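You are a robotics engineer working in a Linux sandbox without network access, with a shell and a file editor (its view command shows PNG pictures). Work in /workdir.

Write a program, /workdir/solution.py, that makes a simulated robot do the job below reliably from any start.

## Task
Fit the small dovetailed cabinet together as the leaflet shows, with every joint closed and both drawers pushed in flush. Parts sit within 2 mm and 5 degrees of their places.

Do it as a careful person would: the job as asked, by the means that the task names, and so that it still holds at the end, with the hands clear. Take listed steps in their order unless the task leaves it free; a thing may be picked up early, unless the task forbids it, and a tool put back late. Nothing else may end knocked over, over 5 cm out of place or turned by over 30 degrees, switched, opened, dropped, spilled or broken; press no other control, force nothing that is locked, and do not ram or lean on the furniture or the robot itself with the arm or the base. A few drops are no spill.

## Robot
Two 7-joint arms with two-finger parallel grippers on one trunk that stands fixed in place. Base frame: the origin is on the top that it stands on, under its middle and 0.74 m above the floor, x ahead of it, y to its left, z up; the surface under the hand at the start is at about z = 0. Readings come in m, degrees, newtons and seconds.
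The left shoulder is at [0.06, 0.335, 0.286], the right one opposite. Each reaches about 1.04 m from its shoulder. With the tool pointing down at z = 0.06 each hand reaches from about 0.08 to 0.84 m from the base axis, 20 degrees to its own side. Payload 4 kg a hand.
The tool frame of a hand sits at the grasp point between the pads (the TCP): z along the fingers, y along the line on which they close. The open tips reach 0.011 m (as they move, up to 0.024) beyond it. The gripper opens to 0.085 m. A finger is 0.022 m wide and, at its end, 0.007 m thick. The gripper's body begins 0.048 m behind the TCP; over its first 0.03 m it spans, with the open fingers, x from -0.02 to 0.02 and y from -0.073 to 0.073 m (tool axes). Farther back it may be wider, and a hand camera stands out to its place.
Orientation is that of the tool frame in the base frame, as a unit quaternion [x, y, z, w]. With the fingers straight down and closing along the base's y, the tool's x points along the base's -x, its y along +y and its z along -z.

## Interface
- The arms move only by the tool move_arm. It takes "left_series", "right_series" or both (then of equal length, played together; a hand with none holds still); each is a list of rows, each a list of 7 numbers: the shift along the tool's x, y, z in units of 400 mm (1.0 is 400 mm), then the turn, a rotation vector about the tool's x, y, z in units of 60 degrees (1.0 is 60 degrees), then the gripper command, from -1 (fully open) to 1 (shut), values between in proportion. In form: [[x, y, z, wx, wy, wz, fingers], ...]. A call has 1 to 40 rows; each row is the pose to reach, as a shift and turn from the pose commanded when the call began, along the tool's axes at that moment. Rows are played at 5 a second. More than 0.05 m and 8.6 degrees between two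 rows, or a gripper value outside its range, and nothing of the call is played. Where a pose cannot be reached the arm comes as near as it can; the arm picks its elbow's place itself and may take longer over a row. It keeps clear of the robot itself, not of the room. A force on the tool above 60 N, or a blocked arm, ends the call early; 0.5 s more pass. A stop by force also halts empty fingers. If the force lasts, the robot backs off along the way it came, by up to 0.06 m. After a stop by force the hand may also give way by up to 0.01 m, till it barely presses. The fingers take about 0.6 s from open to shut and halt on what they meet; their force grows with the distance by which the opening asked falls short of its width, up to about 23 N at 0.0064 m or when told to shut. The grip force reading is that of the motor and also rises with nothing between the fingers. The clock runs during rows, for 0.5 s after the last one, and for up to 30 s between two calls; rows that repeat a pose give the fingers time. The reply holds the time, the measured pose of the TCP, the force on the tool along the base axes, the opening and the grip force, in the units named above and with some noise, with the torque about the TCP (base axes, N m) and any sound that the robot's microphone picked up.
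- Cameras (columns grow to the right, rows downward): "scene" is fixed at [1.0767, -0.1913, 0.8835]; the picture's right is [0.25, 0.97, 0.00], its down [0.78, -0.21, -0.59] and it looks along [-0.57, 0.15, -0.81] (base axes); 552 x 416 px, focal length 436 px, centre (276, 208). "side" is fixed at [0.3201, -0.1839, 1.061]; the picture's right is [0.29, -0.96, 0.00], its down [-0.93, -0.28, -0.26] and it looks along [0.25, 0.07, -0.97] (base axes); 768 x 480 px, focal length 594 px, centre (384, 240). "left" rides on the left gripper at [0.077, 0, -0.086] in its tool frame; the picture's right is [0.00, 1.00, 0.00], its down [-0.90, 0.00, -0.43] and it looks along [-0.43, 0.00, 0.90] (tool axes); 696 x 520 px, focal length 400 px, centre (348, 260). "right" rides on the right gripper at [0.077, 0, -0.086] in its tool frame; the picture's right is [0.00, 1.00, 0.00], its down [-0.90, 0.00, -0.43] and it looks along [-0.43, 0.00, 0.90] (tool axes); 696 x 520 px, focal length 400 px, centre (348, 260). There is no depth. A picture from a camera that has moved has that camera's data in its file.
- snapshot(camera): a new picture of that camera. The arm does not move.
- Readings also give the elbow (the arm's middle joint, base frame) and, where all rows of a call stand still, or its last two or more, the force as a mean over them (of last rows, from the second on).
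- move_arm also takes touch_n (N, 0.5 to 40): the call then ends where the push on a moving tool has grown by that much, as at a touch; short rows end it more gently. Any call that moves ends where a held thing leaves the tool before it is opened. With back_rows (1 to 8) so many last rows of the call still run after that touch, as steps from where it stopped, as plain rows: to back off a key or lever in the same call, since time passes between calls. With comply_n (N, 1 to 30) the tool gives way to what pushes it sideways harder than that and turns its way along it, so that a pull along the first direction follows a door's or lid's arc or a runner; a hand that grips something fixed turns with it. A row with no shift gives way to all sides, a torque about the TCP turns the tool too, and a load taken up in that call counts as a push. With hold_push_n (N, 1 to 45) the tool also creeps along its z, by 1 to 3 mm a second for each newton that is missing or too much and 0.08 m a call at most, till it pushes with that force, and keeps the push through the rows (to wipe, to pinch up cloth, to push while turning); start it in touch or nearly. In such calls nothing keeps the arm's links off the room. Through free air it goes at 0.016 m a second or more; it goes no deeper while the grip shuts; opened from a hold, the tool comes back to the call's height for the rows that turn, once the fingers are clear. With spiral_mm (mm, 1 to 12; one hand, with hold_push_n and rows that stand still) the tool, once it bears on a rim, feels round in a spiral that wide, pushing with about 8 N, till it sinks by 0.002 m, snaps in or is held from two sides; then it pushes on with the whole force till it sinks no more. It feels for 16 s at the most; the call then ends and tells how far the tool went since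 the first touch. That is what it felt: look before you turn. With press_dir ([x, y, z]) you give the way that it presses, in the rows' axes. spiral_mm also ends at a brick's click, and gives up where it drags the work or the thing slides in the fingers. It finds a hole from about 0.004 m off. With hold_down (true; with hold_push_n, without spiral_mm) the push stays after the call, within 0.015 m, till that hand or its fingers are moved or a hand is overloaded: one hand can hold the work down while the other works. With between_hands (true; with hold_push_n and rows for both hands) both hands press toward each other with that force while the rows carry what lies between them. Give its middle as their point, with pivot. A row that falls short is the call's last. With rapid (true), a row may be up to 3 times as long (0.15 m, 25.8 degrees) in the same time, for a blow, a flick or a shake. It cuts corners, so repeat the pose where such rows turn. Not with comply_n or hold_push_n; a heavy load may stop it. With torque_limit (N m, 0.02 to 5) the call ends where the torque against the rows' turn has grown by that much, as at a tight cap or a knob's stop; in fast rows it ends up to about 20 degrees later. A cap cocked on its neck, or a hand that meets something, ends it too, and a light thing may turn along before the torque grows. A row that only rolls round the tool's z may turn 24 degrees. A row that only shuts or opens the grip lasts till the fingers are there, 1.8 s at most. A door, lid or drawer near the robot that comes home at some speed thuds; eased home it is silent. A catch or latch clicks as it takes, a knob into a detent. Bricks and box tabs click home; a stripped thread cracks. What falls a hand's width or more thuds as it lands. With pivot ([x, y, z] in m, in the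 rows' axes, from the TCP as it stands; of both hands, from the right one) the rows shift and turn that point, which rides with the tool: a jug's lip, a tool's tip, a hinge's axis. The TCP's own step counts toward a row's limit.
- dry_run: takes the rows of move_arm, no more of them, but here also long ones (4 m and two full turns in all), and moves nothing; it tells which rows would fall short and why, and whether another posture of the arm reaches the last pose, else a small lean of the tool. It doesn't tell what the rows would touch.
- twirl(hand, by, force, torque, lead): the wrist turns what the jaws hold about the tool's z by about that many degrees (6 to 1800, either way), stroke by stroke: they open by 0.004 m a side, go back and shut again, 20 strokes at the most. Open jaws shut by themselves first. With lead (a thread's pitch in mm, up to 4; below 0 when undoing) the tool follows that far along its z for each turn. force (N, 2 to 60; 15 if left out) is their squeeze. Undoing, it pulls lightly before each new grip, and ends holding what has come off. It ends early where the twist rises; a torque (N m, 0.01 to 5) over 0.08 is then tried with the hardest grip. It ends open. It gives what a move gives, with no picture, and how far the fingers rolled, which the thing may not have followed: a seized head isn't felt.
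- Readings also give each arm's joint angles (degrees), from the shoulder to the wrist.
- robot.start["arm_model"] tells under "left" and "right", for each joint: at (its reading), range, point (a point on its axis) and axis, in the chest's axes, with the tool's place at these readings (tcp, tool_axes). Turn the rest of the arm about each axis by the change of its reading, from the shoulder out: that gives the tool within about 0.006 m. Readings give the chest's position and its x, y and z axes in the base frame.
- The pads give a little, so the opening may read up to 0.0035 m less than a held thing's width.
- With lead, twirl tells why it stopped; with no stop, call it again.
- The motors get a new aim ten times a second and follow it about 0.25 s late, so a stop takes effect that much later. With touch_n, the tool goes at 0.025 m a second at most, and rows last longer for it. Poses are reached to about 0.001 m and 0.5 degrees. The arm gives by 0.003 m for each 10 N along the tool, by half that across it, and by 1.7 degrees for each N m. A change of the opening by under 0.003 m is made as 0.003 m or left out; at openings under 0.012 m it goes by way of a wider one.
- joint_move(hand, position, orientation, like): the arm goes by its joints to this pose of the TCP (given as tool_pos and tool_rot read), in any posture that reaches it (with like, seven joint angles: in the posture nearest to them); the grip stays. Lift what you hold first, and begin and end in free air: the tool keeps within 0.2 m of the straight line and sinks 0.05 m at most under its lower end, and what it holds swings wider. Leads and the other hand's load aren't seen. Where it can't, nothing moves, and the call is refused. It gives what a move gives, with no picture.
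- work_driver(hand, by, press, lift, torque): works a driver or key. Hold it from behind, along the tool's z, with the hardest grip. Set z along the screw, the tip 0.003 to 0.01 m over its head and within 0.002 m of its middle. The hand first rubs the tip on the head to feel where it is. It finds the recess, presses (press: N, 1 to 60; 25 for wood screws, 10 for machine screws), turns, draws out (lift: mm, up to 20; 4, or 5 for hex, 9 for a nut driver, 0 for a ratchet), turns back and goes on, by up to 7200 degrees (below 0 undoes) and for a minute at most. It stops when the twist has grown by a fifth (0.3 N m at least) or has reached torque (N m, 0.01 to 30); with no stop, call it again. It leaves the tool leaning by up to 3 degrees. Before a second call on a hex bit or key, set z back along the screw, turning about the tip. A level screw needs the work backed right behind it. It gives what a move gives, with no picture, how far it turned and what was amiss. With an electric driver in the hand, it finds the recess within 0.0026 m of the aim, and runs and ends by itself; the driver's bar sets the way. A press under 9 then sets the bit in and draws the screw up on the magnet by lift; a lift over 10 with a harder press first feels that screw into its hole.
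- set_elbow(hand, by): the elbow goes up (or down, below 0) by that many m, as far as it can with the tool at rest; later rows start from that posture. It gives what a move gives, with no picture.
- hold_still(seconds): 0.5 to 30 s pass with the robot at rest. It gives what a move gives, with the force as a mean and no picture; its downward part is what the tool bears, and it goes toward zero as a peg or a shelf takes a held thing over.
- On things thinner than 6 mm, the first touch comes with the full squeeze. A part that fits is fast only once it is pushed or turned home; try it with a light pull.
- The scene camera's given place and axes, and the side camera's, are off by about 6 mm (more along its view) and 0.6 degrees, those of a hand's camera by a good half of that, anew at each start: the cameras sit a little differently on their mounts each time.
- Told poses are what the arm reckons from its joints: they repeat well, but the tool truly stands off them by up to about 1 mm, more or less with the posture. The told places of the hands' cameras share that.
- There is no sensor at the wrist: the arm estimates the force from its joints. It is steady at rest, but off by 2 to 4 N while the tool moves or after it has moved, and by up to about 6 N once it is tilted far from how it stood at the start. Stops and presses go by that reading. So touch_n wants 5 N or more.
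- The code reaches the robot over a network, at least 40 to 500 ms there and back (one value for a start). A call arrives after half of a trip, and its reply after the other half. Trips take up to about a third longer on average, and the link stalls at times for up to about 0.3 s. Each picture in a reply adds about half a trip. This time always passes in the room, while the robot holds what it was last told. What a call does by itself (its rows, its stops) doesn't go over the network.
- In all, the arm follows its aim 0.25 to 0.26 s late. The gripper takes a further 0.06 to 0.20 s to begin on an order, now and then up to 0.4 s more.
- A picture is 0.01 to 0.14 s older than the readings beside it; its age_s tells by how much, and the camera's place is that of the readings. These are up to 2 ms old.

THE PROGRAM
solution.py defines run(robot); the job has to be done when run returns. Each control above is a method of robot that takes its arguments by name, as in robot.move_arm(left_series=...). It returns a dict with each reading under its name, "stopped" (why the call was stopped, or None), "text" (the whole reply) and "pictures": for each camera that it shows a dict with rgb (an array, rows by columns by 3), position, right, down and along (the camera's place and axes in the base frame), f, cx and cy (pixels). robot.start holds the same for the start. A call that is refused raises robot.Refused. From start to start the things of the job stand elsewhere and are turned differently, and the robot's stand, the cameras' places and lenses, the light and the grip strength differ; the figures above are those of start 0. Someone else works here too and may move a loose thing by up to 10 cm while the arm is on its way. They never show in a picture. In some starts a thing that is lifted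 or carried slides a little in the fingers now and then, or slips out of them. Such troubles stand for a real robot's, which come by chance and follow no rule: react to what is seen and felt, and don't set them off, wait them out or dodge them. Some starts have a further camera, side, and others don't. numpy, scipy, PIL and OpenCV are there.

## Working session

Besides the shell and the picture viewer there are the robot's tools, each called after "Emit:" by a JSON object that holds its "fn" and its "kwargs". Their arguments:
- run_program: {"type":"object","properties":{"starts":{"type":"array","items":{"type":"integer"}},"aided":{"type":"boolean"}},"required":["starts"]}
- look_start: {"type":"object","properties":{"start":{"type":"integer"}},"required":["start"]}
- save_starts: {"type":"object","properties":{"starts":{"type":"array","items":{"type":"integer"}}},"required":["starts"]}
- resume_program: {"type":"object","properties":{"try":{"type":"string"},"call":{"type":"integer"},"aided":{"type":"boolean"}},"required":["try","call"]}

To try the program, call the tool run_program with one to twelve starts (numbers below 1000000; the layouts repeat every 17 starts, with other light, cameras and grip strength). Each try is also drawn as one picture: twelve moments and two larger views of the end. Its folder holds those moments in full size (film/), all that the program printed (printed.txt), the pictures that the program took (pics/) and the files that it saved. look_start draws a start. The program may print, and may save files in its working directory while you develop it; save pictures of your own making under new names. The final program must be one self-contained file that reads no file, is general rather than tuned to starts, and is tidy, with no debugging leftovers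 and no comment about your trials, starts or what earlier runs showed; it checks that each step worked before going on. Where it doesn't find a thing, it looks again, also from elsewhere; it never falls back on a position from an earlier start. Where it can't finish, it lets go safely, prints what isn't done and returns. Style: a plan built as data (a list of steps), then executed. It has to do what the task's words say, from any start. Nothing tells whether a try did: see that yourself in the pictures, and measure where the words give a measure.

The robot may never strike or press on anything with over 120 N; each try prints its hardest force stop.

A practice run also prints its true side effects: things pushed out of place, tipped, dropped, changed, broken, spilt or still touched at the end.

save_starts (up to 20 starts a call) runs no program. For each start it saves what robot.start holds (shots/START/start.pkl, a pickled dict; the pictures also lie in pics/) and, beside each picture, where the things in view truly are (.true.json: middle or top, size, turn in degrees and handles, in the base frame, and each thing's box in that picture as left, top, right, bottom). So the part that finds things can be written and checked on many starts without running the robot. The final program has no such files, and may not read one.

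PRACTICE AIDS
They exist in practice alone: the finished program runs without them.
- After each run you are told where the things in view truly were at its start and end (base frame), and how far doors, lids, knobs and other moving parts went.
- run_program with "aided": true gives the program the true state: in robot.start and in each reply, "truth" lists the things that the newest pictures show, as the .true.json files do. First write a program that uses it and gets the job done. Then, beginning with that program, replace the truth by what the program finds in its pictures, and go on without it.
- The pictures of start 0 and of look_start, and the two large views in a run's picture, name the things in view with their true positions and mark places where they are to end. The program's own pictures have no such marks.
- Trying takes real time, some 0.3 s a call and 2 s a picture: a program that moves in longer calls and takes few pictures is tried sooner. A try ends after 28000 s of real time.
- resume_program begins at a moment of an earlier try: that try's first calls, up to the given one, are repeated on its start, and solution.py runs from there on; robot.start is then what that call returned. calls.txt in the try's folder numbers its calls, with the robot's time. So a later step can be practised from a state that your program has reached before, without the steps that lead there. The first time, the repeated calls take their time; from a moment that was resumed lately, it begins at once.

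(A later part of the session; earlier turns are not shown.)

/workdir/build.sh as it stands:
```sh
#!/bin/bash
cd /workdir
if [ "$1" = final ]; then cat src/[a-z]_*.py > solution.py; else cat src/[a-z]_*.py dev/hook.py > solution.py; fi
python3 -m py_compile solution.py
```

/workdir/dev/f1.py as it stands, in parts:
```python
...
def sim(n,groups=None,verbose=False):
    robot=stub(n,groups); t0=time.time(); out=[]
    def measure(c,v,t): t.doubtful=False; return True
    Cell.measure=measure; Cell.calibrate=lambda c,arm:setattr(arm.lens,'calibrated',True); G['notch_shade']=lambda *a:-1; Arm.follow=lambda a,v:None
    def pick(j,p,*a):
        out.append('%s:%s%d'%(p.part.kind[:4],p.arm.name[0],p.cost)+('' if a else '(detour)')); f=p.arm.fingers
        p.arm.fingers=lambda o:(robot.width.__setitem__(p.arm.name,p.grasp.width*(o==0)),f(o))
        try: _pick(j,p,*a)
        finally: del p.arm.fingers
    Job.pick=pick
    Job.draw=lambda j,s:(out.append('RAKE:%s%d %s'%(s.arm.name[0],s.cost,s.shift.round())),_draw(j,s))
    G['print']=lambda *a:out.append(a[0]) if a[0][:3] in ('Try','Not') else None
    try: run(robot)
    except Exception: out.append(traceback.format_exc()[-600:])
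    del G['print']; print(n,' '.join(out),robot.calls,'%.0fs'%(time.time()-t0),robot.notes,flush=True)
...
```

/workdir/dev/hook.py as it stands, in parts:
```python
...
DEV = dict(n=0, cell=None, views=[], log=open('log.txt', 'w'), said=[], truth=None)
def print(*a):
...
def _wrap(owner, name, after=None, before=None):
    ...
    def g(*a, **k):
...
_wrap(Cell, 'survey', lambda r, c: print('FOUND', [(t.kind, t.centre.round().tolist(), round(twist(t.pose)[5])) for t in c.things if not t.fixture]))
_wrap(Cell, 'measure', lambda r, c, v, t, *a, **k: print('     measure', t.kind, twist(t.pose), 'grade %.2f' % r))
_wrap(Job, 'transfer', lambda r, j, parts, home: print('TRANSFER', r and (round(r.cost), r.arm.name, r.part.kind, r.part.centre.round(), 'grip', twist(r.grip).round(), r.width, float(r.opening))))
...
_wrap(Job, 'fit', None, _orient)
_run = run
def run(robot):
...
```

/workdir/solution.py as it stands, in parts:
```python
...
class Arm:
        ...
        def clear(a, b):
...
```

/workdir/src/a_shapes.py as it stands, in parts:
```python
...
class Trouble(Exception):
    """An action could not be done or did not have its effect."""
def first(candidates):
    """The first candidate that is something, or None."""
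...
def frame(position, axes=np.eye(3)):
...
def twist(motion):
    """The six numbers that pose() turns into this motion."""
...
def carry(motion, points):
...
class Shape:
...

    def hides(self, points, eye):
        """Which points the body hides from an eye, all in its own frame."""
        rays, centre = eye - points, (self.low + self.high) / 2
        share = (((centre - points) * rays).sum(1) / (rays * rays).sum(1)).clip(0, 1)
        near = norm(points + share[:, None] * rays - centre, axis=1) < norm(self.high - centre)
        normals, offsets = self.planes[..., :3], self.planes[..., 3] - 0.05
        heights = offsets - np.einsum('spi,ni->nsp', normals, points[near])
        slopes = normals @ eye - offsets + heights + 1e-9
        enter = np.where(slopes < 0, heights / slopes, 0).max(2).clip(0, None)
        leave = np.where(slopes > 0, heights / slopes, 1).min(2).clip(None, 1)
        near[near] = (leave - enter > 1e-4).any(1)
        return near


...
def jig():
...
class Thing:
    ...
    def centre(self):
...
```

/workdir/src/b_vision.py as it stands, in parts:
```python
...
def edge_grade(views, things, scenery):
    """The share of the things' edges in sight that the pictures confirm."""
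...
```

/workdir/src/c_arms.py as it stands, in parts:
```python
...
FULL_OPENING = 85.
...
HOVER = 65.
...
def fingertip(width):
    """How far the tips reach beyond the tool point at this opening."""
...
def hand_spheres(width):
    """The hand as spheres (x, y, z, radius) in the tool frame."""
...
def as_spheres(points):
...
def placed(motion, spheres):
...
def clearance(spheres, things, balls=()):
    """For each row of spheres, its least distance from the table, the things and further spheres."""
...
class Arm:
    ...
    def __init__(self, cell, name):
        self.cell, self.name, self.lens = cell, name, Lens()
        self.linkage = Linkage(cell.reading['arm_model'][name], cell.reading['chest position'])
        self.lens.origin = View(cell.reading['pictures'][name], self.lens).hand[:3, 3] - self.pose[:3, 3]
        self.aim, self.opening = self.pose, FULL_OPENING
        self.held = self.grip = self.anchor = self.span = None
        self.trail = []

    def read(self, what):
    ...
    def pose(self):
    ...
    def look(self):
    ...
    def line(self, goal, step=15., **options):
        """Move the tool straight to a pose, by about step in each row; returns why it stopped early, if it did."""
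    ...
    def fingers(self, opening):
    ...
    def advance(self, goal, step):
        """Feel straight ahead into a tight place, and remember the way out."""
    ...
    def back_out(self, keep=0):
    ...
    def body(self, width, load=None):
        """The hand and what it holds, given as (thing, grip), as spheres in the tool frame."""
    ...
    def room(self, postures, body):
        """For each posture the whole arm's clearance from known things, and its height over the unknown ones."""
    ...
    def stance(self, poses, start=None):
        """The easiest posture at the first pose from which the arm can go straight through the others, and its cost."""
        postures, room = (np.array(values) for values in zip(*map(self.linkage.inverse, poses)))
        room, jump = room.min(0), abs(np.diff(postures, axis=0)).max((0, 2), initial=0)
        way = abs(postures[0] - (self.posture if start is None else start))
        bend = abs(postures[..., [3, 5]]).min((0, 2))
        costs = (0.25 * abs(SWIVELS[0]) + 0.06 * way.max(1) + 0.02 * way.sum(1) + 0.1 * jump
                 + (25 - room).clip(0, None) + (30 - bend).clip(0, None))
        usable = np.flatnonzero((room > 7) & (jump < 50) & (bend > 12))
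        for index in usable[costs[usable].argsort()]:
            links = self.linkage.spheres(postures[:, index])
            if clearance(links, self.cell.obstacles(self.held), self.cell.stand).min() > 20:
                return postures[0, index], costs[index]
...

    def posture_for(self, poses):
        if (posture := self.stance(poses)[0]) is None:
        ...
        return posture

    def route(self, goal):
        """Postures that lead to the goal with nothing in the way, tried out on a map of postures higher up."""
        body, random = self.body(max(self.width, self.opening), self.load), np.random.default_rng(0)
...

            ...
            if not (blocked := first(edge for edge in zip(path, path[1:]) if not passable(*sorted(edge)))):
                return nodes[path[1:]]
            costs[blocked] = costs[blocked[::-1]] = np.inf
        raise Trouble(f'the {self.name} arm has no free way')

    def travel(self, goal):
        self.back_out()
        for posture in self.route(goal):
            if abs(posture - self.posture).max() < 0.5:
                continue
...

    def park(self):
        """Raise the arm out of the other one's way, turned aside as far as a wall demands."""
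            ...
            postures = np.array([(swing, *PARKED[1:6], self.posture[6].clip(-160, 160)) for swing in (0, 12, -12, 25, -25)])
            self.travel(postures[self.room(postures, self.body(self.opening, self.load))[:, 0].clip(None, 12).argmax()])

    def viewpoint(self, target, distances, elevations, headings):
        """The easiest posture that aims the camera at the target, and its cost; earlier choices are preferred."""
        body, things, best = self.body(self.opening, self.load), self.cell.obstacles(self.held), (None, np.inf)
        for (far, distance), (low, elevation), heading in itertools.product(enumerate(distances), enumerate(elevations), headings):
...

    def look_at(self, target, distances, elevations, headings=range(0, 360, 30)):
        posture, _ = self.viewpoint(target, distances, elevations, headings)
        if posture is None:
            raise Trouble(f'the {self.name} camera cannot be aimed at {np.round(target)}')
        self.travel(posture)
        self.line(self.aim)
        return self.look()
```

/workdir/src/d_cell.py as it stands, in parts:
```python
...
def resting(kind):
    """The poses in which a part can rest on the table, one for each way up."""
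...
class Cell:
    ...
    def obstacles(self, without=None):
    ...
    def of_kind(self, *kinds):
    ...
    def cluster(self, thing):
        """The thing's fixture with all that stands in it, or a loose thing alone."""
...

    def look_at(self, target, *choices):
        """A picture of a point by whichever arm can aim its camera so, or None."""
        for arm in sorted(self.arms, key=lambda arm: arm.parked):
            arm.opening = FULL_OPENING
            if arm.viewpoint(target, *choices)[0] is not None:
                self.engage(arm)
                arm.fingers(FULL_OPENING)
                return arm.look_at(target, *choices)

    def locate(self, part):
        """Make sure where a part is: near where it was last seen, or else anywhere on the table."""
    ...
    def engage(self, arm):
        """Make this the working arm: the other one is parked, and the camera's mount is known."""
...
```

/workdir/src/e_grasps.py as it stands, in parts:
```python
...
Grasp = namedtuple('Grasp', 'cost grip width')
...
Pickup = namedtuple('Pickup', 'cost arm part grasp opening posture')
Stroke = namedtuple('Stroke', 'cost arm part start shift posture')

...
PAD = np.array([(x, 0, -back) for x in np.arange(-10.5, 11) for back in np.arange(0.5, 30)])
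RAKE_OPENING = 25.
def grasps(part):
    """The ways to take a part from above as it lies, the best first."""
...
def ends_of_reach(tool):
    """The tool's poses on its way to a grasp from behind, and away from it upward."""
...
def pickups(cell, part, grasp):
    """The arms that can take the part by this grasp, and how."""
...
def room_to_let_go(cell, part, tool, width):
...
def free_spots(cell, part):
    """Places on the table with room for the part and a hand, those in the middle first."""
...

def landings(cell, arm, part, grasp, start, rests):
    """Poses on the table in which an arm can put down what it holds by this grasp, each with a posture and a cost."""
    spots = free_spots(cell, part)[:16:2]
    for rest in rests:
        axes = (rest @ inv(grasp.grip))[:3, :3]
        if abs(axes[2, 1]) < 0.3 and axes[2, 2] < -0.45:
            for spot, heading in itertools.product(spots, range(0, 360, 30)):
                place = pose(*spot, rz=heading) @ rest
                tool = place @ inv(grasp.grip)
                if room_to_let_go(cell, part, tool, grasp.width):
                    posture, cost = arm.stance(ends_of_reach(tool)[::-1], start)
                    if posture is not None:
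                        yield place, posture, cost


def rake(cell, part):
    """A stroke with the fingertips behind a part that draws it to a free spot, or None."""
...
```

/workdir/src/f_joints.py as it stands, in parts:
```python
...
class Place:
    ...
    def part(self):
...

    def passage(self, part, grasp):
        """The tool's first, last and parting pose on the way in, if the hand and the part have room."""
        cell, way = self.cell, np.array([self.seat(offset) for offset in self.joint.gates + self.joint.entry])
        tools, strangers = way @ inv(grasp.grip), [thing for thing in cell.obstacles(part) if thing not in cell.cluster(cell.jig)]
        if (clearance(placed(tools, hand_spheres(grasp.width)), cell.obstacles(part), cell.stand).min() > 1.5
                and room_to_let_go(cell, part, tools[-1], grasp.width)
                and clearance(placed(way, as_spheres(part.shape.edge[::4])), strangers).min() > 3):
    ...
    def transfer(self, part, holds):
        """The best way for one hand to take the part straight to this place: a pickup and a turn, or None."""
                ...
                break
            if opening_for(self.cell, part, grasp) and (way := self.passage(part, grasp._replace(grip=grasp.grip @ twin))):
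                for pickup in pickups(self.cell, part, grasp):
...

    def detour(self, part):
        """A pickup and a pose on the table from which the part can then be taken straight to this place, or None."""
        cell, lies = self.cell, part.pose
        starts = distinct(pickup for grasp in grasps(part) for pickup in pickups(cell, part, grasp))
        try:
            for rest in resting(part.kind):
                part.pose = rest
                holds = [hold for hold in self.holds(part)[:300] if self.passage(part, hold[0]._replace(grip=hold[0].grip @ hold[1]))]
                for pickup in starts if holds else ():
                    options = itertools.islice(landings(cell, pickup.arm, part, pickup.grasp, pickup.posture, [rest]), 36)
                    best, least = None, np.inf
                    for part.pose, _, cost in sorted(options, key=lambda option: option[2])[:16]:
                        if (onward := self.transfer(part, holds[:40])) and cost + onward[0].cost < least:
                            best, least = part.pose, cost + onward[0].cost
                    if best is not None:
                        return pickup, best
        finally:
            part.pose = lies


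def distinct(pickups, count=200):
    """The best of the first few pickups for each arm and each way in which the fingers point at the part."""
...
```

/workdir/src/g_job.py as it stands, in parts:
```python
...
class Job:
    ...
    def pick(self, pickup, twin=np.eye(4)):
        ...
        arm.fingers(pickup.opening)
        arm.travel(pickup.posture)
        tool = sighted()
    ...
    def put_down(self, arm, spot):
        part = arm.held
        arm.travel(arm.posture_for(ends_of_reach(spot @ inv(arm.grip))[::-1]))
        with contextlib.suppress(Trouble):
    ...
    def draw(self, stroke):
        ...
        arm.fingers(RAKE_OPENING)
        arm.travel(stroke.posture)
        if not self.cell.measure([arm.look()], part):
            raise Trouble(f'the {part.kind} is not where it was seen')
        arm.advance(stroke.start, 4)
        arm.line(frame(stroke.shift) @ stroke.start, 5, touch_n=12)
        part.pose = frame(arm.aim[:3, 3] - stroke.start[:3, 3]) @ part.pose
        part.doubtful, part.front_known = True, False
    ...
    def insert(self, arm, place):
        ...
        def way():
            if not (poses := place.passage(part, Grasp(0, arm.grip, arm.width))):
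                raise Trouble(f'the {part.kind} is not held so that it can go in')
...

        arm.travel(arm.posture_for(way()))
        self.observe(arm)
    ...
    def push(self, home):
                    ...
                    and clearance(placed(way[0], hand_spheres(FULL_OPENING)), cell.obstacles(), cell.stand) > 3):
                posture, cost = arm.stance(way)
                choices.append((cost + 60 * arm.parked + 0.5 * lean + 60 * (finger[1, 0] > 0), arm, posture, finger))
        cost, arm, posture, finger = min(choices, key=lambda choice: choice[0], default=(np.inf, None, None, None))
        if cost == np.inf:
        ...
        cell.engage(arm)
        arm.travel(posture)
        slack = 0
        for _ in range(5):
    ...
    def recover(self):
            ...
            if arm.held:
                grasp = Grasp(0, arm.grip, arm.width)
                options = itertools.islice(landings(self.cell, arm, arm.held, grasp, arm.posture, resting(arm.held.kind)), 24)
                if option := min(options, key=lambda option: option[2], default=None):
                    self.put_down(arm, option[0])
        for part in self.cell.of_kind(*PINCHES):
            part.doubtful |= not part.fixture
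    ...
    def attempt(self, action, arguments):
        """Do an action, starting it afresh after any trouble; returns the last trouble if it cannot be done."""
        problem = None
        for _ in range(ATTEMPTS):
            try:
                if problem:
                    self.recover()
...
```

```bash
cd /workdir; cat > dev/ed.py <<'E'
def sub(p,a,b):
    p='/workdir/'+('' if '/' in p else 'src/')+p; s=open(p).read(); assert a in s,(p,a); open(p,'w').write(s.replace(a,b))
def cut(p,a,b,new):
    p='/workdir/'+('' if '/' in p else 'src/')+p; s=open(p).read(); i=s.index(a); j=s.index(b,i+1) if b else len(s); open(p,'w').write(s[:i]+new+s[j:])
E
python3 - <<'E'
exec(open('/workdir/dev/ed.py').read())
cut('e_grasps.py','def rake(',None,'''def strokes(cell, part, shift):
    """The ways to draw a part over the table by a shift, with the fingertips behind it."""
    corners, others, hand = carry(part.pose, part.shape.corners), cell.obstacles(part), hand_spheres(RAKE_OPENING)
    slides = np.array([frame(share * shift) for share in np.linspace(0, 1, 12)])
    if clearance(placed(slides[3:], as_spheres(corners + 5 * Z)), others).min() < 2:
        return
    away = frame(part.centre * (1, 1, 0)) @ pose(rz=np.degrees(np.arctan2(-shift[1], -shift[0])))
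    for lean, turn in itertools.product(range(0, 61, 10), (0, 180)):
        tool = pose(ry=-lean) @ pose(rx=180) @ pose(rz=turn)
        tool[2, 3] = max(2.5, corners[:, 2].max() - 12) - carry(tool, PAD + fingertip(RAKE_OPENING) * Z)[:, 2].min()
        starts = away @ np.array([frame(behind * X) for behind in range(150, -30, -3)]) @ tool
        start = starts[max(0, (clearance(placed(starts, hand), [part]) > 2).argmin() - 3)]
        way = np.vstack([[pose(z=HOVER) @ start], slides @ start])
        if clearance(placed(way, hand), others, cell.stand).min() > 2:
            for arm in cell.arms:
                yield Stroke(arm.stance(way[[0, 1, 6, -1]])[1] + 0.3 * lean + 25 * arm.parked, arm, part, start, shift)


def rake(cell, part):
    """The best stroke that draws a part to where a hand can take it, or None."""
    best, least = None, np.inf
    for length, heading in itertools.product((60, 120, 180, 210, 250, 320), range(0, 360, 15)):
        shift = length * pose(rz=heading)[:3, 0]
        if 0.2 * length + 60 < least and 200 < norm(part.centre + shift) < 800:
            stroke = min(strokes(cell, part, shift), key=lambda stroke: stroke.cost, default=None)
            if stroke and stroke.cost < least:
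                with part.moved_to(frame(shift) @ part.pose):
                    onward = first(pickup for grasp in grasps(part)[:40] for pickup in pickups(cell, part, grasp))
                if onward and (cost := 0.2 * length + stroke.cost + onward.cost) < least:
                    best, least = stroke, cost
    return best
''')
sub('e_grasps.py',"'cost arm part start shift posture'","'cost arm part start shift'")
sub('a_shapes.py','''    def hides(self, points, eye):
        local''','''    @contextlib.contextmanager
    def moved_to(self, at):
        """Think of the thing as lying somewhere else for a while."""
        real, self.pose = self.pose, at
        try:
            yield
        finally:
            self.pose = real

    def hides(self, points, eye):
        local''')
cut('f_joints.py','    def detour(','def distinct(','''    def detour(self, part):
        """A pickup and a pose on the table from which the part can then be taken straight to this place, or None."""
        cell = self.cell
        starts = distinct(pickup for grasp in grasps(part) for pickup in pickups(cell, part, grasp))
        for rest in resting(part.kind) if starts else ():
            with part.moved_to(rest):
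                holds = [(grasp, twin) for grasp, twin in self.holds(part)[:300] if self.passage(part, grasp.grip @ twin, grasp.width)]
            for pickup in starts if holds else ():
                best, least = None, np.inf
                for cost, spot in landings(cell, pickup.arm, part, pickup.grasp, pickup.posture, [rest])[:16]:
                    with part.moved_to(spot):
                        onward = self.transfer(part, holds[:40])
                    if onward and cost + onward[0].cost < least:
                        best, least = (pickup, spot), cost + onward[0].cost
                if best:
                    return best


''')
cut('e_grasps.py','def landings(','def strokes(','''def landings(cell, arm, part, grasp, start, rests):
    """Some poses on the table in which an arm can put down what it holds by this grasp, each after its cost, best first."""
    result = []
    for rest, spot, heading in itertools.product(rests, free_spots(cell, part)[:16:2], range(0, 360, 30)):
        place = pose(*spot, rz=heading) @ rest
        tool = place @ inv(grasp.grip)
        if len(result) < 36 and abs(tool[2, 1]) < 0.3 and tool[2, 2] < -0.45 and room_to_let_go(cell, part, tool, grasp.width):
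            if (cost := arm.stance(ends_of_reach(tool)[::-1], start)[1]) < np.inf:
                result.append((cost, place))
    return sorted(result, key=lambda landing: landing[0])


''')
sub('f_joints.py',"def passage(self, part, grasp):","def passage(self, part, grip, width):")
sub('f_joints.py',"tools, strangers = way @ inv(grasp.grip),","tools, strangers = way @ inv(grip),")
sub('f_joints.py',"hand_spheres(grasp.width)), cell.obstacles(part), cell.stand).min() > 1.5","hand_spheres(width)), cell.obstacles(part), cell.stand).min() > 1.5")
sub('f_joints.py',"tools[-1], grasp.width)","tools[-1], width)")
sub('f_joints.py',"self.passage(part, grasp._replace(grip=grasp.grip @ twin))","self.passage(part, grasp.grip @ twin, grasp.width)")
sub('g_job.py',"place.passage(part, Grasp(0, arm.grip, arm.width))","place.passage(part, arm.grip, arm.width)")
sub('g_job.py',"arm.travel(arm.posture_for(way()))","arm.go(way())")
sub('g_job.py',"arm.travel(arm.posture_for(ends_of_reach(spot @ inv(arm.grip))[::-1]))","arm.go(ends_of_reach(spot @ inv(arm.grip))[::-1])")
sub('g_job.py',"arm.travel(pickup.posture)","arm.go(ends_of_reach(part.pose @ inv(grasp.grip)))")
sub('g_job.py',"arm.travel(stroke.posture)","arm.go([pose(z=HOVER) @ stroke.start, stroke.start, frame(stroke.shift) @ stroke.start])")
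sub('g_job.py','''                posture, cost = arm.stance(way)
                choices.append((cost + 60 * arm.parked + 0.5 * lean + 60 * (finger[1, 0] > 0), arm, posture, finger))
        cost, arm, posture, finger =''','''                choices.append((arm.stance(way)[1] + 60 * arm.parked + 0.5 * lean + 60 * (finger[1, 0] > 0), arm, way, finger))
        cost, arm, way, finger =''')
sub('g_job.py',"        arm.travel(posture)\n","        arm.go(way)\n")
sub('g_job.py','''                grasp = Grasp(0, arm.grip, arm.width)
                options = itertools.islice(landings(self.cell, arm, arm.held, grasp, arm.posture, resting(arm.held.kind)), 24)
                if option := min(options, key=lambda option: option[2], default=None):
                    self.put_down(arm, option[0])
''','''                grasp = Grasp(0, arm.grip, arm.width)
                if landing := first(landings(self.cell, arm, arm.held, grasp, arm.posture, resting(arm.held.kind))):
                    self.put_down(arm, landing[1])
''')
sub('g_job.py','''        problem = None
        for _''','''        problem = None
        for arm in self.cell.arms:
            arm.dead_ends.clear()
        for _''')
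cut('c_arms.py','    def posture_for(','    def route(','')
sub('c_arms.py',"        raise Trouble(f'the {self.name} arm has no free way')\n\n","\n")
sub('c_arms.py',"return nodes[path[1:]]","return list(nodes[path[1:]])")
sub('c_arms.py',"tried out on a map of postures higher up.","found on a map of postures higher up; or None.")
cut('c_arms.py','    def travel(','            if abs(posture - self.posture)','''    def travel(self, choose):
        """Go to the posture that choose() gives, asking again while it proves to be a dead end."""
        self.back_out()
        for _ in range(5):
            if (goal := choose()) is None:
                raise Trouble(f'the {self.name} arm does not reach')
            if route := self.route(goal):
                break
            self.dead_ends.append(goal)
        else:
            raise Trouble(f'the {self.name} arm has no free way')
        for posture in route:
''')
sub('c_arms.py','''    def park(self):''','''    def go(self, poses):
        """Go to the first pose, in a posture from which the arm can go straight through the others."""
        self.travel(lambda: self.stance(poses)[0])

    def park(self):''')
sub('c_arms.py',"self.travel(postures[self.room(","self.travel(lambda: postures[self.room(")
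cut('c_arms.py','    def look_at(',None,'''    def look_at(self, target, distances, elevations, headings=range(0, 360, 30)):
        self.travel(lambda: self.viewpoint(target, distances, elevations, headings)[0])
        self.line(self.aim)
        return self.look()


''')
sub('c_arms.py',"        self.trail = []\n","        self.trail, self.dead_ends = [], []\n")
sub('c_arms.py',"""        usable = np.flatnonzero((room > 7) & (jump < 50) & (bend > 12))
""","""        tried = abs(postures[0] - np.reshape(self.dead_ends, (-1, 1, 7)))[..., :4].max(2).min(0, initial=99) < 15
        usable = np.flatnonzero((room > 7) & (jump < 50) & (bend > 12) & ~tried)
""")
sub('c_arms.py',"+ (25 - room).clip(0, None) + (30 - bend).clip(0, None))","+ (25 - room).clip(0, None) + (30 - bend).clip(0, None) + (abs(postures[0, :, 0]) - 90).clip(0, None))")
cut('d_cell.py','    def look_at(','    def locate(','''    def look_at(self, target, *choices):
        """A picture of a point by whichever arm can best aim its camera so, or None."""
        costs = {arm: arm.viewpoint(target, *choices)[1] + 50 * arm.parked for arm in self.arms}
        if costs[arm := min(costs, key=costs.get)] < np.inf:
            self.engage(arm)
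            arm.fingers(FULL_OPENING)
            return arm.look_at(target, *choices)

''')
sub('c_arms.py',"body, things, best = self.body(self.opening, self.load)","body, things, best = self.body(FULL_OPENING)")
E
(timeout 550 python3 dev/f1.py 1 3 5 13 > /tmp/a.txt 2>&1 & timeout 550 python3 dev/f1.py 8 16 12 > /tmp/b.txt 2>&1; wait); cat /tmp/a.txt /tmp/b.txt | cut -c1-720
```

```text
1 side:r51 side:r73 back:r41 divi:r43 top:r80 hand:r44 draw:r83 draw:l133 187 30s []
3 side:r45 side:r33 back:r25 divi:r27 top:l92 hand:r74 draw:r61 draw:r59 179 12s []
5 side:r46 side:r73 back:r33 divi:r28 top:r56 hand:r53 draw:r68 draw:l123 178 17s []
13 side:r39 side:r44 back:r35 divi:r35 top:r44 hand:r96 draw:r61 draw:r113 171 26s []
8 side:r36 side:r39 back:r22 divi:r32 RAKE:r56 [-203.  -54.    0.] Trying again: the right arm does not reach. RAKE:r57 [-203.  -54.    0.] Trying again: the right arm does not reach. RAKE:r57 [-203.  -54.    0.] Trying again: the right arm does not reach. RAKE:r57 [-203.  -54.    0.] Trying again: the right arm does not reach. RAKE:r57 [-203.  -54.    0.] Trying again: the right arm does not reach. RAKE:r57 [-203.  -54.    0.] Trying again: the right arm does not reach. RAKE:r57 [-203.  -54.    0.] Trying again: the right arm does not reach. RAKE:r57 [-203.  -54.    0.] Trying again: the right arm does not reach. Not done, because the right arm does not reach: fit the top; fit the handle; set the right drawer 
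16 side:r42 side:r41 back:r34 divi:r28 top:r50 hand:r77(detour) hand:r98 draw:l98 draw:l68 194 25s []
12 side:r35 side:r39 back:r22 divi:r32 top:r39 hand:r43 draw:r89 draw:r130 173 32s []
```

```bash
cd /workdir; python3 - <<'E'
exec(open('/workdir/dev/ed.py').read())
sub('e_grasps.py',"'cost arm part start shift'","'cost arm part way'")
sub('e_grasps.py',"""            for arm in cell.arms:
                yield Stroke(arm.stance(way[[0, 1, 6, -1]])[1] + 0.3 * lean + 25 * arm.parked, arm, part, start, shift)""","""            way = way[[0, 1, 6, -1]]
            yield from (Stroke(arm.stance(way)[1] + 0.3 * lean + 25 * arm.parked, arm, part, way) for arm in cell.arms)""")
sub('g_job.py',"arm.go([pose(z=HOVER) @ stroke.start, stroke.start, frame(stroke.shift) @ stroke.start])","arm.go(stroke.way)")
sub('g_job.py',"""        arm.advance(stroke.start, 4)
        arm.line(frame(stroke.shift) @ stroke.start, 5, touch_n=12)
        part.pose = frame(arm.aim[:3, 3] - stroke.start[:3, 3]) @ part.pose""","""        arm.advance(stroke.way[1], 4)
        arm.line(stroke.way[-1], 5, touch_n=12)
        part.pose = frame((arm.aim - stroke.way[1])[:3, 3]) @ part.pose""")
sub('dev/f1.py',"s.shift.round()","s.way[-1][:3,3].round()")
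cut('dev/hook.py',"_wrap(Cell, 'measure'","_run = run",'''def _pk(j, p, *a):
    T = p.part.pose @ inv(p.grasp.grip)
    print('PICK', p.part.kind, p.arm.name, 'cost %.0f w %.0f open %.0f lean %.0f' % (p.cost, p.grasp.width, p.opening, np.degrees(np.arccos(min(1, -T[2, 2])))), 'grip', p.grasp.grip[:3, 3].round(), 'at', p.part.centre.round(), '' if a else 'DETOUR')
_wrap(Job, 'pick', None, _pk)
_wrap(Job, 'draw', None, lambda j, s: print('RAKE', s.arm.name, s.way[1][:3, 3], s.way[-1][:3, 3]))
_wrap(Job, 'put_down', None, lambda j, a, s: print('PUTDOWN', a.name, twist(s)))
_wrap(Job, 'attempt', None, lambda j, a, g: print('=====', a.__name__, g[:1] if g and isinstance(g[0], str) else ''))
_wrap(Place, 'lag', lambda r, *a: print('     lag %.1f' % r))
_hunt = hunt
def hunt(views, thing, *a, **k):
    was = thing.pose; g = _hunt(views, thing, *a, **k); h = views[0].hand
    print('     hunt %.2f' % g, twist(inv(h) @ thing.pose @ inv(was) @ h)[[0, 2, 4]]); return g
def _obs(v, j, arm):
    b = j.cell.of_kind('bottom')[0].pose; p = arm.held; v = DEV['last']
    rel = inv(b) @ p.pose
    if rel[2, 2] < 0: rel = rel @ pose(ry=180)
    print('     observe rel', twist(rel), 'grip', twist(arm.grip)[:3], 'jig', twist(j.cell.jig.pose), 'grade %.2f %.2f' % (edge_grade([v], [p], j.cell.things), edge_grade([v], j.cell.cluster(j.cell.jig), j.cell.things)))
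_wrap(Job, 'observe', _obs)
def _orient(r, j, top):
    if not DEV['truth'] or not r: return
    tr = [t for t in DEV['truth'] if t['name'] == 'cabinet top']
    if tr and top.pose[:2, 0] @ [np.cos(np.radians(tr[0]['yaw'])), np.sin(np.radians(tr[0]['yaw']))] < 0:
        top.pose = top.pose @ pose(rz=180); top.rest = top.rest @ pose(rz=180); print('TOPFLIP')
_wrap(Job, 'tell_front', _orient)
def _handle(j, kind, home):
    if kind != 'handle' or DEV.get('hv'): return
    DEV['hv'] = 1; h = j.cell.of_kind('handle')[0]; y = np.degrees(np.arctan2(h.pose[1, 0], h.pose[0, 0]))
    for d, e in ((90, 30), (45, 45), (270, 50)):
        v = j.cell.look_at(h.centre, (170, 210, 260), (e, e + 12), [y + d, y + d + 180])
        if v: print('HANDLEVIEW'); j.cell.measure([v], h)
_wrap(Job, 'fit', None, _handle)
''')
E
timeout 500 python3 dev/f1.py 8 | cut -c1-400; ./build.sh
```

```text
8 side:r36 side:r39 back:r22 divi:r32 RAKE:r56 [ 782. -107.   23.] top:r47 hand:r56 draw:r52 draw:r81 183 30s []
```

Emit:
{"fn": "run_program", "kwargs": {"starts": [35,36,37,38,39,40,41,42], "aided": true}}

```text
start 35: the program ran to its end; ended at 755 s after 387 calls; force stops 0; side effects: none; picture: runs/013_start35/film.png
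truly, at the start (base frame, m): cabinet top middle [0.015, -0.149, 0.005], turned -123.0 degrees; cabinet side middle [0.115, 0.255, 0.036], turned 90.0 degrees; small drawer middle [0.384, -0.295, 0.02], turned 138.0 degrees; cabinet side middle [0.115, 0.145, 0.036], turned -90.0 degrees; small drawer middle [0.186, -0.167, 0.02], turned 70.0 degrees; divider middle [0.115, 0.2, 0.029], turned -90.0 degrees; back panel middle [0.267, 0.2, 0.028], turned -90.0 degrees; cabinet handle middle [0.222, 0.09, 0.015], turned -165.0 degrees; leaflet middle [0.499, 0.002, 0.133], turned -97.0 degrees
truly, at the end (base frame, m): cabinet top middle [0.194, -0.031, 0.064], turned -90.0 degrees; cabinet side middle [0.193, 0.035, 0.039], turned 90.0 degrees; small drawer middle [0.182, -0.063, 0.039], turned -90.0 degrees; cabinet side middle [0.195, -0.096, 0.039], turned -89.0 degrees; small drawer middle [0.181, 0.001, 0.039], turned -89.0 degrees; divider middle [0.189, -0.031, 0.039], turned -89.0 degrees; back panel middle [0.216, -0.031, 0.039], turned -89.0 degrees; cabinet handle middle [0.194, -0.031, 0.077], turned -89.0 degrees
real 1016 cpu 115 ['Trying again: the back panel slipped out of the right hand.', 'Trying again: the right arm refused joint_move: it found no way there; nothing moved.', 'Trying again: the drawer is not to be made out in the hand.', 'The cabinet is together.']

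start 36: the program ran to its end; ended at 663 s after 328 calls; force stops 0; side effects: none; picture: runs/013_start36/film.png
truly, at the start (base frame, m): cabinet top middle [0.387, -0.19, 0.005], turned 30.0 degrees; cabinet side middle [0.215, 0.255, 0.036], turned 90.0 degrees; small drawer middle [0.171, -0.126, 0.02], turned -110.0 degrees; cabinet side middle [0.215, 0.145, 0.036], turned -90.0 degrees; small drawer middle [0.457, -0.307, 0.02], turned -17.0 degrees; divider middle [0.215, 0.2, 0.029], turned -90.0 degrees; back panel middle [0.367, 0.2, 0.028], turned -90.0 degrees; cabinet handle middle [0.276, 0.333, 0.015], turned -65.0 degrees; leaflet middle [0.607, -0.152, 0.133], turned -90.0 degrees; cabinet bottom middle [0.295, -0.03, 0.014], turned -90.0 degrees
truly, at the end (base frame, m): cabinet top middle [0.296, -0.03, 0.064], turned -90.0 degrees; cabinet side middle [0.296, 0.035, 0.039], turned 90.0 degrees; small drawer middle [0.283, -0.062, 0.039], turned -90.0 degrees; cabinet side middle [0.296, -0.095, 0.039], turned -90.0 degrees; small drawer middle [0.283, 0.002, 0.039], turned -90.0 degrees; divider middle [0.29, -0.03, 0.039], turned -90.0 degrees; back panel middle [0.318, -0.03, 0.039], turned -90.0 degrees; cabinet handle middle [0.296, -0.029, 0.077], turned -90.0 degrees
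real 874 cpu 70 ['Trying again: the top slipped out of the right hand.', 'The cabinet is together.']

start 37: the program ran to its end; ended at 631 s after 315 calls; force stops 0; side effects: none; picture: runs/013_start37/film.png
truly, at the start (base frame, m): cabinet top middle [0.074, -0.19, 0.005], turned 118.0 degrees; cabinet side middle [0.215, 0.255, 0.036], turned 90.0 degrees; small drawer middle [0.17, 0.007, 0.02], turned -40.0 degrees; cabinet side middle [0.215, 0.145, 0.036], turned -90.0 degrees; small drawer middle [0.389, 0.055, 0.02], turned -146.0 degrees; divider middle [0.215, 0.2, 0.029], turned -90.0 degrees; back panel middle [0.367, 0.2, 0.028], turned -90.0 degrees; cabinet handle middle [0.151, 0.171, 0.015], turned -68.0 degrees; leaflet middle [0.612, 0.007, 0.133], turned -85.0 degrees; cabinet bottom middle [0.295, -0.03, 0.014], turned -90.0 degrees
truly, at the end (base frame, m): cabinet top middle [0.296, -0.03, 0.064], turned -90.0 degrees; cabinet side middle [0.296, 0.036, 0.039], turned 89.0 degrees; small drawer middle [0.284, 0.003, 0.039], turned -91.0 degrees; cabinet side middle [0.295, -0.095, 0.039], turned -90.0 degrees; small drawer middle [0.283, -0.062, 0.039], turned -91.0 degrees; divider middle [0.289, -0.029, 0.039], turned -90.0 degrees; back panel middle [0.317, -0.029, 0.039], turned -90.0 degrees; cabinet handle middle [0.295, -0.03, 0.077], turned -90.0 degrees
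real 820 cpu 66 ['Trying again: the top slipped out of the left hand.', 'The cabinet is together.']

start 38: the program ran to its end; ended at 547 s after 308 calls; force stops 0; side effects: none; picture: runs/013_start38/film.png
truly, at the start (base frame, m): cabinet top middle [0.158, -0.051, 0.005], turned -112.0 degrees; cabinet side middle [0.215, 0.305, 0.036], turned 90.0 degrees; small drawer middle [0.431, 0.109, 0.02], turned 135.0 degrees; cabinet side middle [0.215, 0.195, 0.036], turned -90.0 degrees; small drawer middle [0.378, -0.169, 0.02], turned 71.0 degrees; divider middle [0.215, 0.25, 0.029], turned -90.0 degrees; back panel middle [0.367, 0.25, 0.028], turned -90.0 degrees; cabinet handle middle [0.221, 0.381, 0.015], turned 81.0 degrees; leaflet middle [0.623, -0.098, 0.133], turned -90.0 degrees; cabinet bottom middle [0.295, 0.02, 0.014], turned -90.0 degrees
truly, at the end (base frame, m): cabinet top middle [0.293, 0.02, 0.064], turned -91.0 degrees; cabinet side middle [0.294, 0.085, 0.039], turned 89.0 degrees; small drawer middle [0.281, 0.052, 0.039], turned -92.0 degrees; cabinet side middle [0.292, -0.045, 0.039], turned -91.0 degrees; small drawer middle [0.28, -0.012, 0.039], turned -91.0 degrees; divider middle [0.288, 0.02, 0.039], turned -91.0 degrees; back panel middle [0.315, 0.02, 0.039], turned -91.0 degrees; cabinet handle middle [0.293, 0.021, 0.077], turned 89.0 degrees
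real 781 cpu 64 ['Trying again: the top is not held so that it can go in.', 'The cabinet is together.']

start 39: the program ran to its end; ended at 167 s after 79 calls; force stops 0; side effects: none; picture: runs/013_start39/film.png
truly, at the start (base frame, m): cabinet top middle [0.293, -0.15, 0.005], turned 42.0 degrees; cabinet side middle [0.165, 0.305, 0.036], turned 90.0 degrees; small drawer middle [0.166, -0.302, 0.02], turned 163.0 degrees; cabinet side middle [0.165, 0.195, 0.036], turned -90.0 degrees; small drawer middle [0.135, -0.113, 0.02], turned -159.0 degrees; divider middle [0.165, 0.25, 0.029], turned -90.0 degrees; back panel middle [0.317, 0.25, 0.028], turned -90.0 degrees; cabinet handle middle [0.137, -0.019, 0.015], turned -44.0 degrees; leaflet middle [0.582, 0.021, 0.133], turned -90.0 degrees; cabinet bottom middle [0.245, 0.02, 0.014], turned -90.0 degrees
truly, at the end (base frame, m): cabinet top middle [0.293, -0.15, 0.005], turned 42.0 degrees; cabinet side middle [0.165, 0.305, 0.036], turned 90.0 degrees; small drawer middle [0.166, -0.302, 0.02], turned 163.0 degrees; cabinet side middle [0.165, 0.195, 0.036], turned -90.0 degrees; small drawer middle [0.135, -0.113, 0.02], turned -159.0 degrees; divider middle [0.165, 0.25, 0.029], turned -90.0 degrees; back panel middle [0.317, 0.25, 0.028], turned -90.0 degrees; cabinet handle middle [0.137, -0.019, 0.015], turned -44.0 degrees; cabinet bottom middle [0.245, 0.02, 0.014], turned -90.0 degrees
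real 220 cpu 24 ['Trying again: the right camera does not agree with itself about the jig.', "CRASH  line 1400, in seat\n    points = np.array([(host.home[0, 3], self.home[1, 3] + step, 0) for step in both(3)])\n                        ~~~~~~~~~^^^^^^\nTypeError: 'NoneType' object is not subscriptable\n"]

start 40: the program ran to its end; ended at 601 s after 355 calls; force stops 0; side effects: none; picture: runs/013_start40/film.png
truly, at the start (base frame, m): cabinet top middle [0.352, -0.079, 0.005], turned -160.0 degrees; cabinet side middle [0.215, 0.355, 0.036], turned 90.0 degrees; small drawer middle [0.085, -0.183, 0.02], turned -138.0 degrees; cabinet side middle [0.215, 0.245, 0.036], turned -90.0 degrees; small drawer middle [0.201, -0.214, 0.02], turned -178.0 degrees; divider middle [0.215, 0.3, 0.029], turned -90.0 degrees; back panel middle [0.367, 0.3, 0.028], turned -90.0 degrees; cabinet handle middle [0.177, 0.019, 0.015], turned -22.0 degrees; leaflet middle [0.581, 0.094, 0.133], turned -88.0 degrees; cabinet bottom middle [0.295, 0.07, 0.014], turned -90.0 degrees
truly, at the end (base frame, m): cabinet top middle [0.295, 0.071, 0.064], turned -89.0 degrees; cabinet side middle [0.294, 0.136, 0.039], turned 90.0 degrees; small drawer middle [0.282, 0.103, 0.039], turned -89.0 degrees; cabinet side middle [0.296, 0.005, 0.039], turned -89.0 degrees; small drawer middle [0.283, 0.038, 0.039], turned -90.0 degrees; divider middle [0.29, 0.07, 0.039], turned -89.0 degrees; back panel middle [0.317, 0.071, 0.039], turned -89.0 degrees; cabinet handle middle [0.295, 0.071, 0.077], turned -89.0 degrees
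real 874 cpu 93 ['Trying again: the top is not where it was seen.', 'Trying again: the top is not held so that it can go in.', 'The cabinet is together.']

start 41: the program ran to its end; ended at 635 s after 308 calls; force stops 0; side effects: dc drawer0 is still touched; picture: runs/013_start41/film.png
truly, at the start (base frame, m): cabinet top middle [0.206, -0.044, 0.005], turned -151.0 degrees; cabinet side middle [0.755, 0.035, 0.036], turned 0.0 degrees; small drawer middle [0.29, -0.16, 0.02], turned -71.0 degrees; cabinet side middle [0.645, 0.035, 0.036], turned -180.0 degrees; small drawer middle [0.223, 0.136, 0.02], turned -152.0 degrees; divider middle [0.7, 0.035, 0.029], turned -180.0 degrees; back panel middle [0.7, -0.117, 0.028], turned -180.0 degrees; cabinet handle middle [0.631, 0.107, 0.015], turned 171.0 degrees; leaflet middle [0.589, -0.329, 0.133], turned -179.0 degrees; cabinet bottom middle [0.47, -0.045, 0.014], turned 180.0 degrees
truly, at the end (base frame, m): cabinet top middle [0.471, -0.043, 0.064], turned -179.0 degrees; cabinet side middle [0.536, -0.043, 0.039], turned 1.0 degrees; small drawer middle [0.47, 0.076, 0.084], turned 177.0 degrees; cabinet side middle [0.405, -0.044, 0.039], turned -179.0 degrees; small drawer middle [0.438, -0.032, 0.039], turned -179.0 degrees; divider middle [0.471, -0.038, 0.039], turned -180.0 degrees; back panel middle [0.471, -0.065, 0.039], turned -180.0 degrees; cabinet handle middle [0.471, -0.043, 0.077], turned -179.0 degrees; cabinet bottom middle [0.471, -0.044, 0.014], turned -179.0 degrees; leaflet middle [0.589, -0.329, 0.133], turned -179.0 degrees
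real 860 cpu 116 ['Trying again: the left arm refused joint_move: it found no way there; nothing moved.', 'Trying again: the left arm refused joint_move: it found no way there; nothing moved.', 'Trying again: the left arm refused joint_move: it found no way there; nothing moved.', 'Trying again: the left arm refused joint_move: it found no way there; nothing moved.', 'Trying again: the left arm refused joint_move: it found no way there; nothing moved.', 'Not done, because the left arm refused joint_move: it found no way there; nothing moved: set the left drawer in; push the left drawer flush; take the ']

start 42: the program ran to its end; ended at 643 s after 360 calls; force stops 0; side effects: none; picture: runs/013_start42/film.png
truly, at the start (base frame, m): cabinet top middle [0.936, -0.066, 0.005], turned -99.0 degrees; cabinet side middle [0.295, -0.085, 0.036], turned 180.0 degrees; small drawer middle [0.551, 0.087, 0.02], turned 11.0 degrees; cabinet side middle [0.405, -0.085, 0.036], turned 0.0 degrees; small drawer middle [0.718, 0.022, 0.02], turned 77.0 degrees; divider middle [0.35, -0.085, 0.029], turned 0.0 degrees; back panel middle [0.35, 0.067, 0.028], turned 0.0 degrees; cabinet handle middle [0.451, -0.097, 0.015], turned -70.0 degrees; leaflet middle [0.691, 0.285, 0.133], turned -12.0 degrees; cabinet bottom middle [0.58, -0.005, 0.014], turned 0.0 degrees
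truly, at the end (base frame, m): cabinet top middle [0.58, -0.005, 0.064], turned 0.0 degrees; cabinet side middle [0.514, -0.005, 0.039], turned 180.0 degrees; small drawer middle [0.551, 0.087, 0.02], turned 11.0 degrees; cabinet side middle [0.645, -0.006, 0.039], turned 0.0 degrees; small drawer middle [0.718, 0.022, 0.02], turned 77.0 degrees; divider middle [0.58, -0.012, 0.039], turned -1.0 degrees; back panel middle [0.579, 0.016, 0.039], turned 0.0 degrees; cabinet handle middle [0.58, -0.005, 0.077], turned 180.0 degrees
real 840 cpu 109 ['Trying again: the drawer is not where it was seen.', 'Trying again: the drawer is not where it was seen.', 'Trying again: the drawer is not where it was seen.', 'Trying again: the drawer is not where it was seen.', 'Trying again: the drawer is not where it was seen.', 'Not done, because the drawer is not where it was seen: set the right drawer in; push the right drawer flush; set the left drawer in; push the left dra']
```

```bash
cd /workdir; ls; wc -l src/* dev/*; cat build.sh; ls runs | tail -30
```

```text
__pycache__
build.sh
dev
mont.py
pics
runs
shots
solution.py
src
start0
tab.py
   301 src/a_shapes.py
   356 src/b_vision.py
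   356 src/c_arms.py
   198 src/d_cell.py
   136 src/e_grasps.py
   137 src/f_joints.py
   265 src/g_job.py
    40 dev/base.py
     8 dev/c1.py
   192 dev/dims.py
     8 dev/e1.py
   270 dev/e_job_old.txt
     4 dev/ed.py
    20 dev/f1.py
    30 dev/f2.py
    21 dev/f3.py
    64 dev/fake.py
    25 dev/geo0.py
    13 dev/h1.py
    10 dev/h2.py
    83 dev/hook.py
    43 dev/kin0.py
    36 dev/off.py
    17 dev/t1.py
     7 dev/v1.py
    12 dev/v2.py
    45 dev/x1.py
    33 dev/x2.py
  2730 total
#!/bin/bash
cd /workdir
if [ "$1" = final ]; then cat src/[a-z]_*.py > solution.py; else cat src/[a-z]_*.py dev/hook.py > solution.py; fi
python3 -m py_compile solution.py
006_start16
007_start16
008_start1
008_start8
009_start17
009_start19
009_start20
009_start21
009_start23
009_start24
009_start27
009_start29
009_start31
009_start32
009_start33
009_start8
010_start2
011_start2
012_start1
012_start2
012_start4
012_start6
013_start35
013_start36
013_start37
013_start38
013_start39
013_start40
013_start41
013_start42
```

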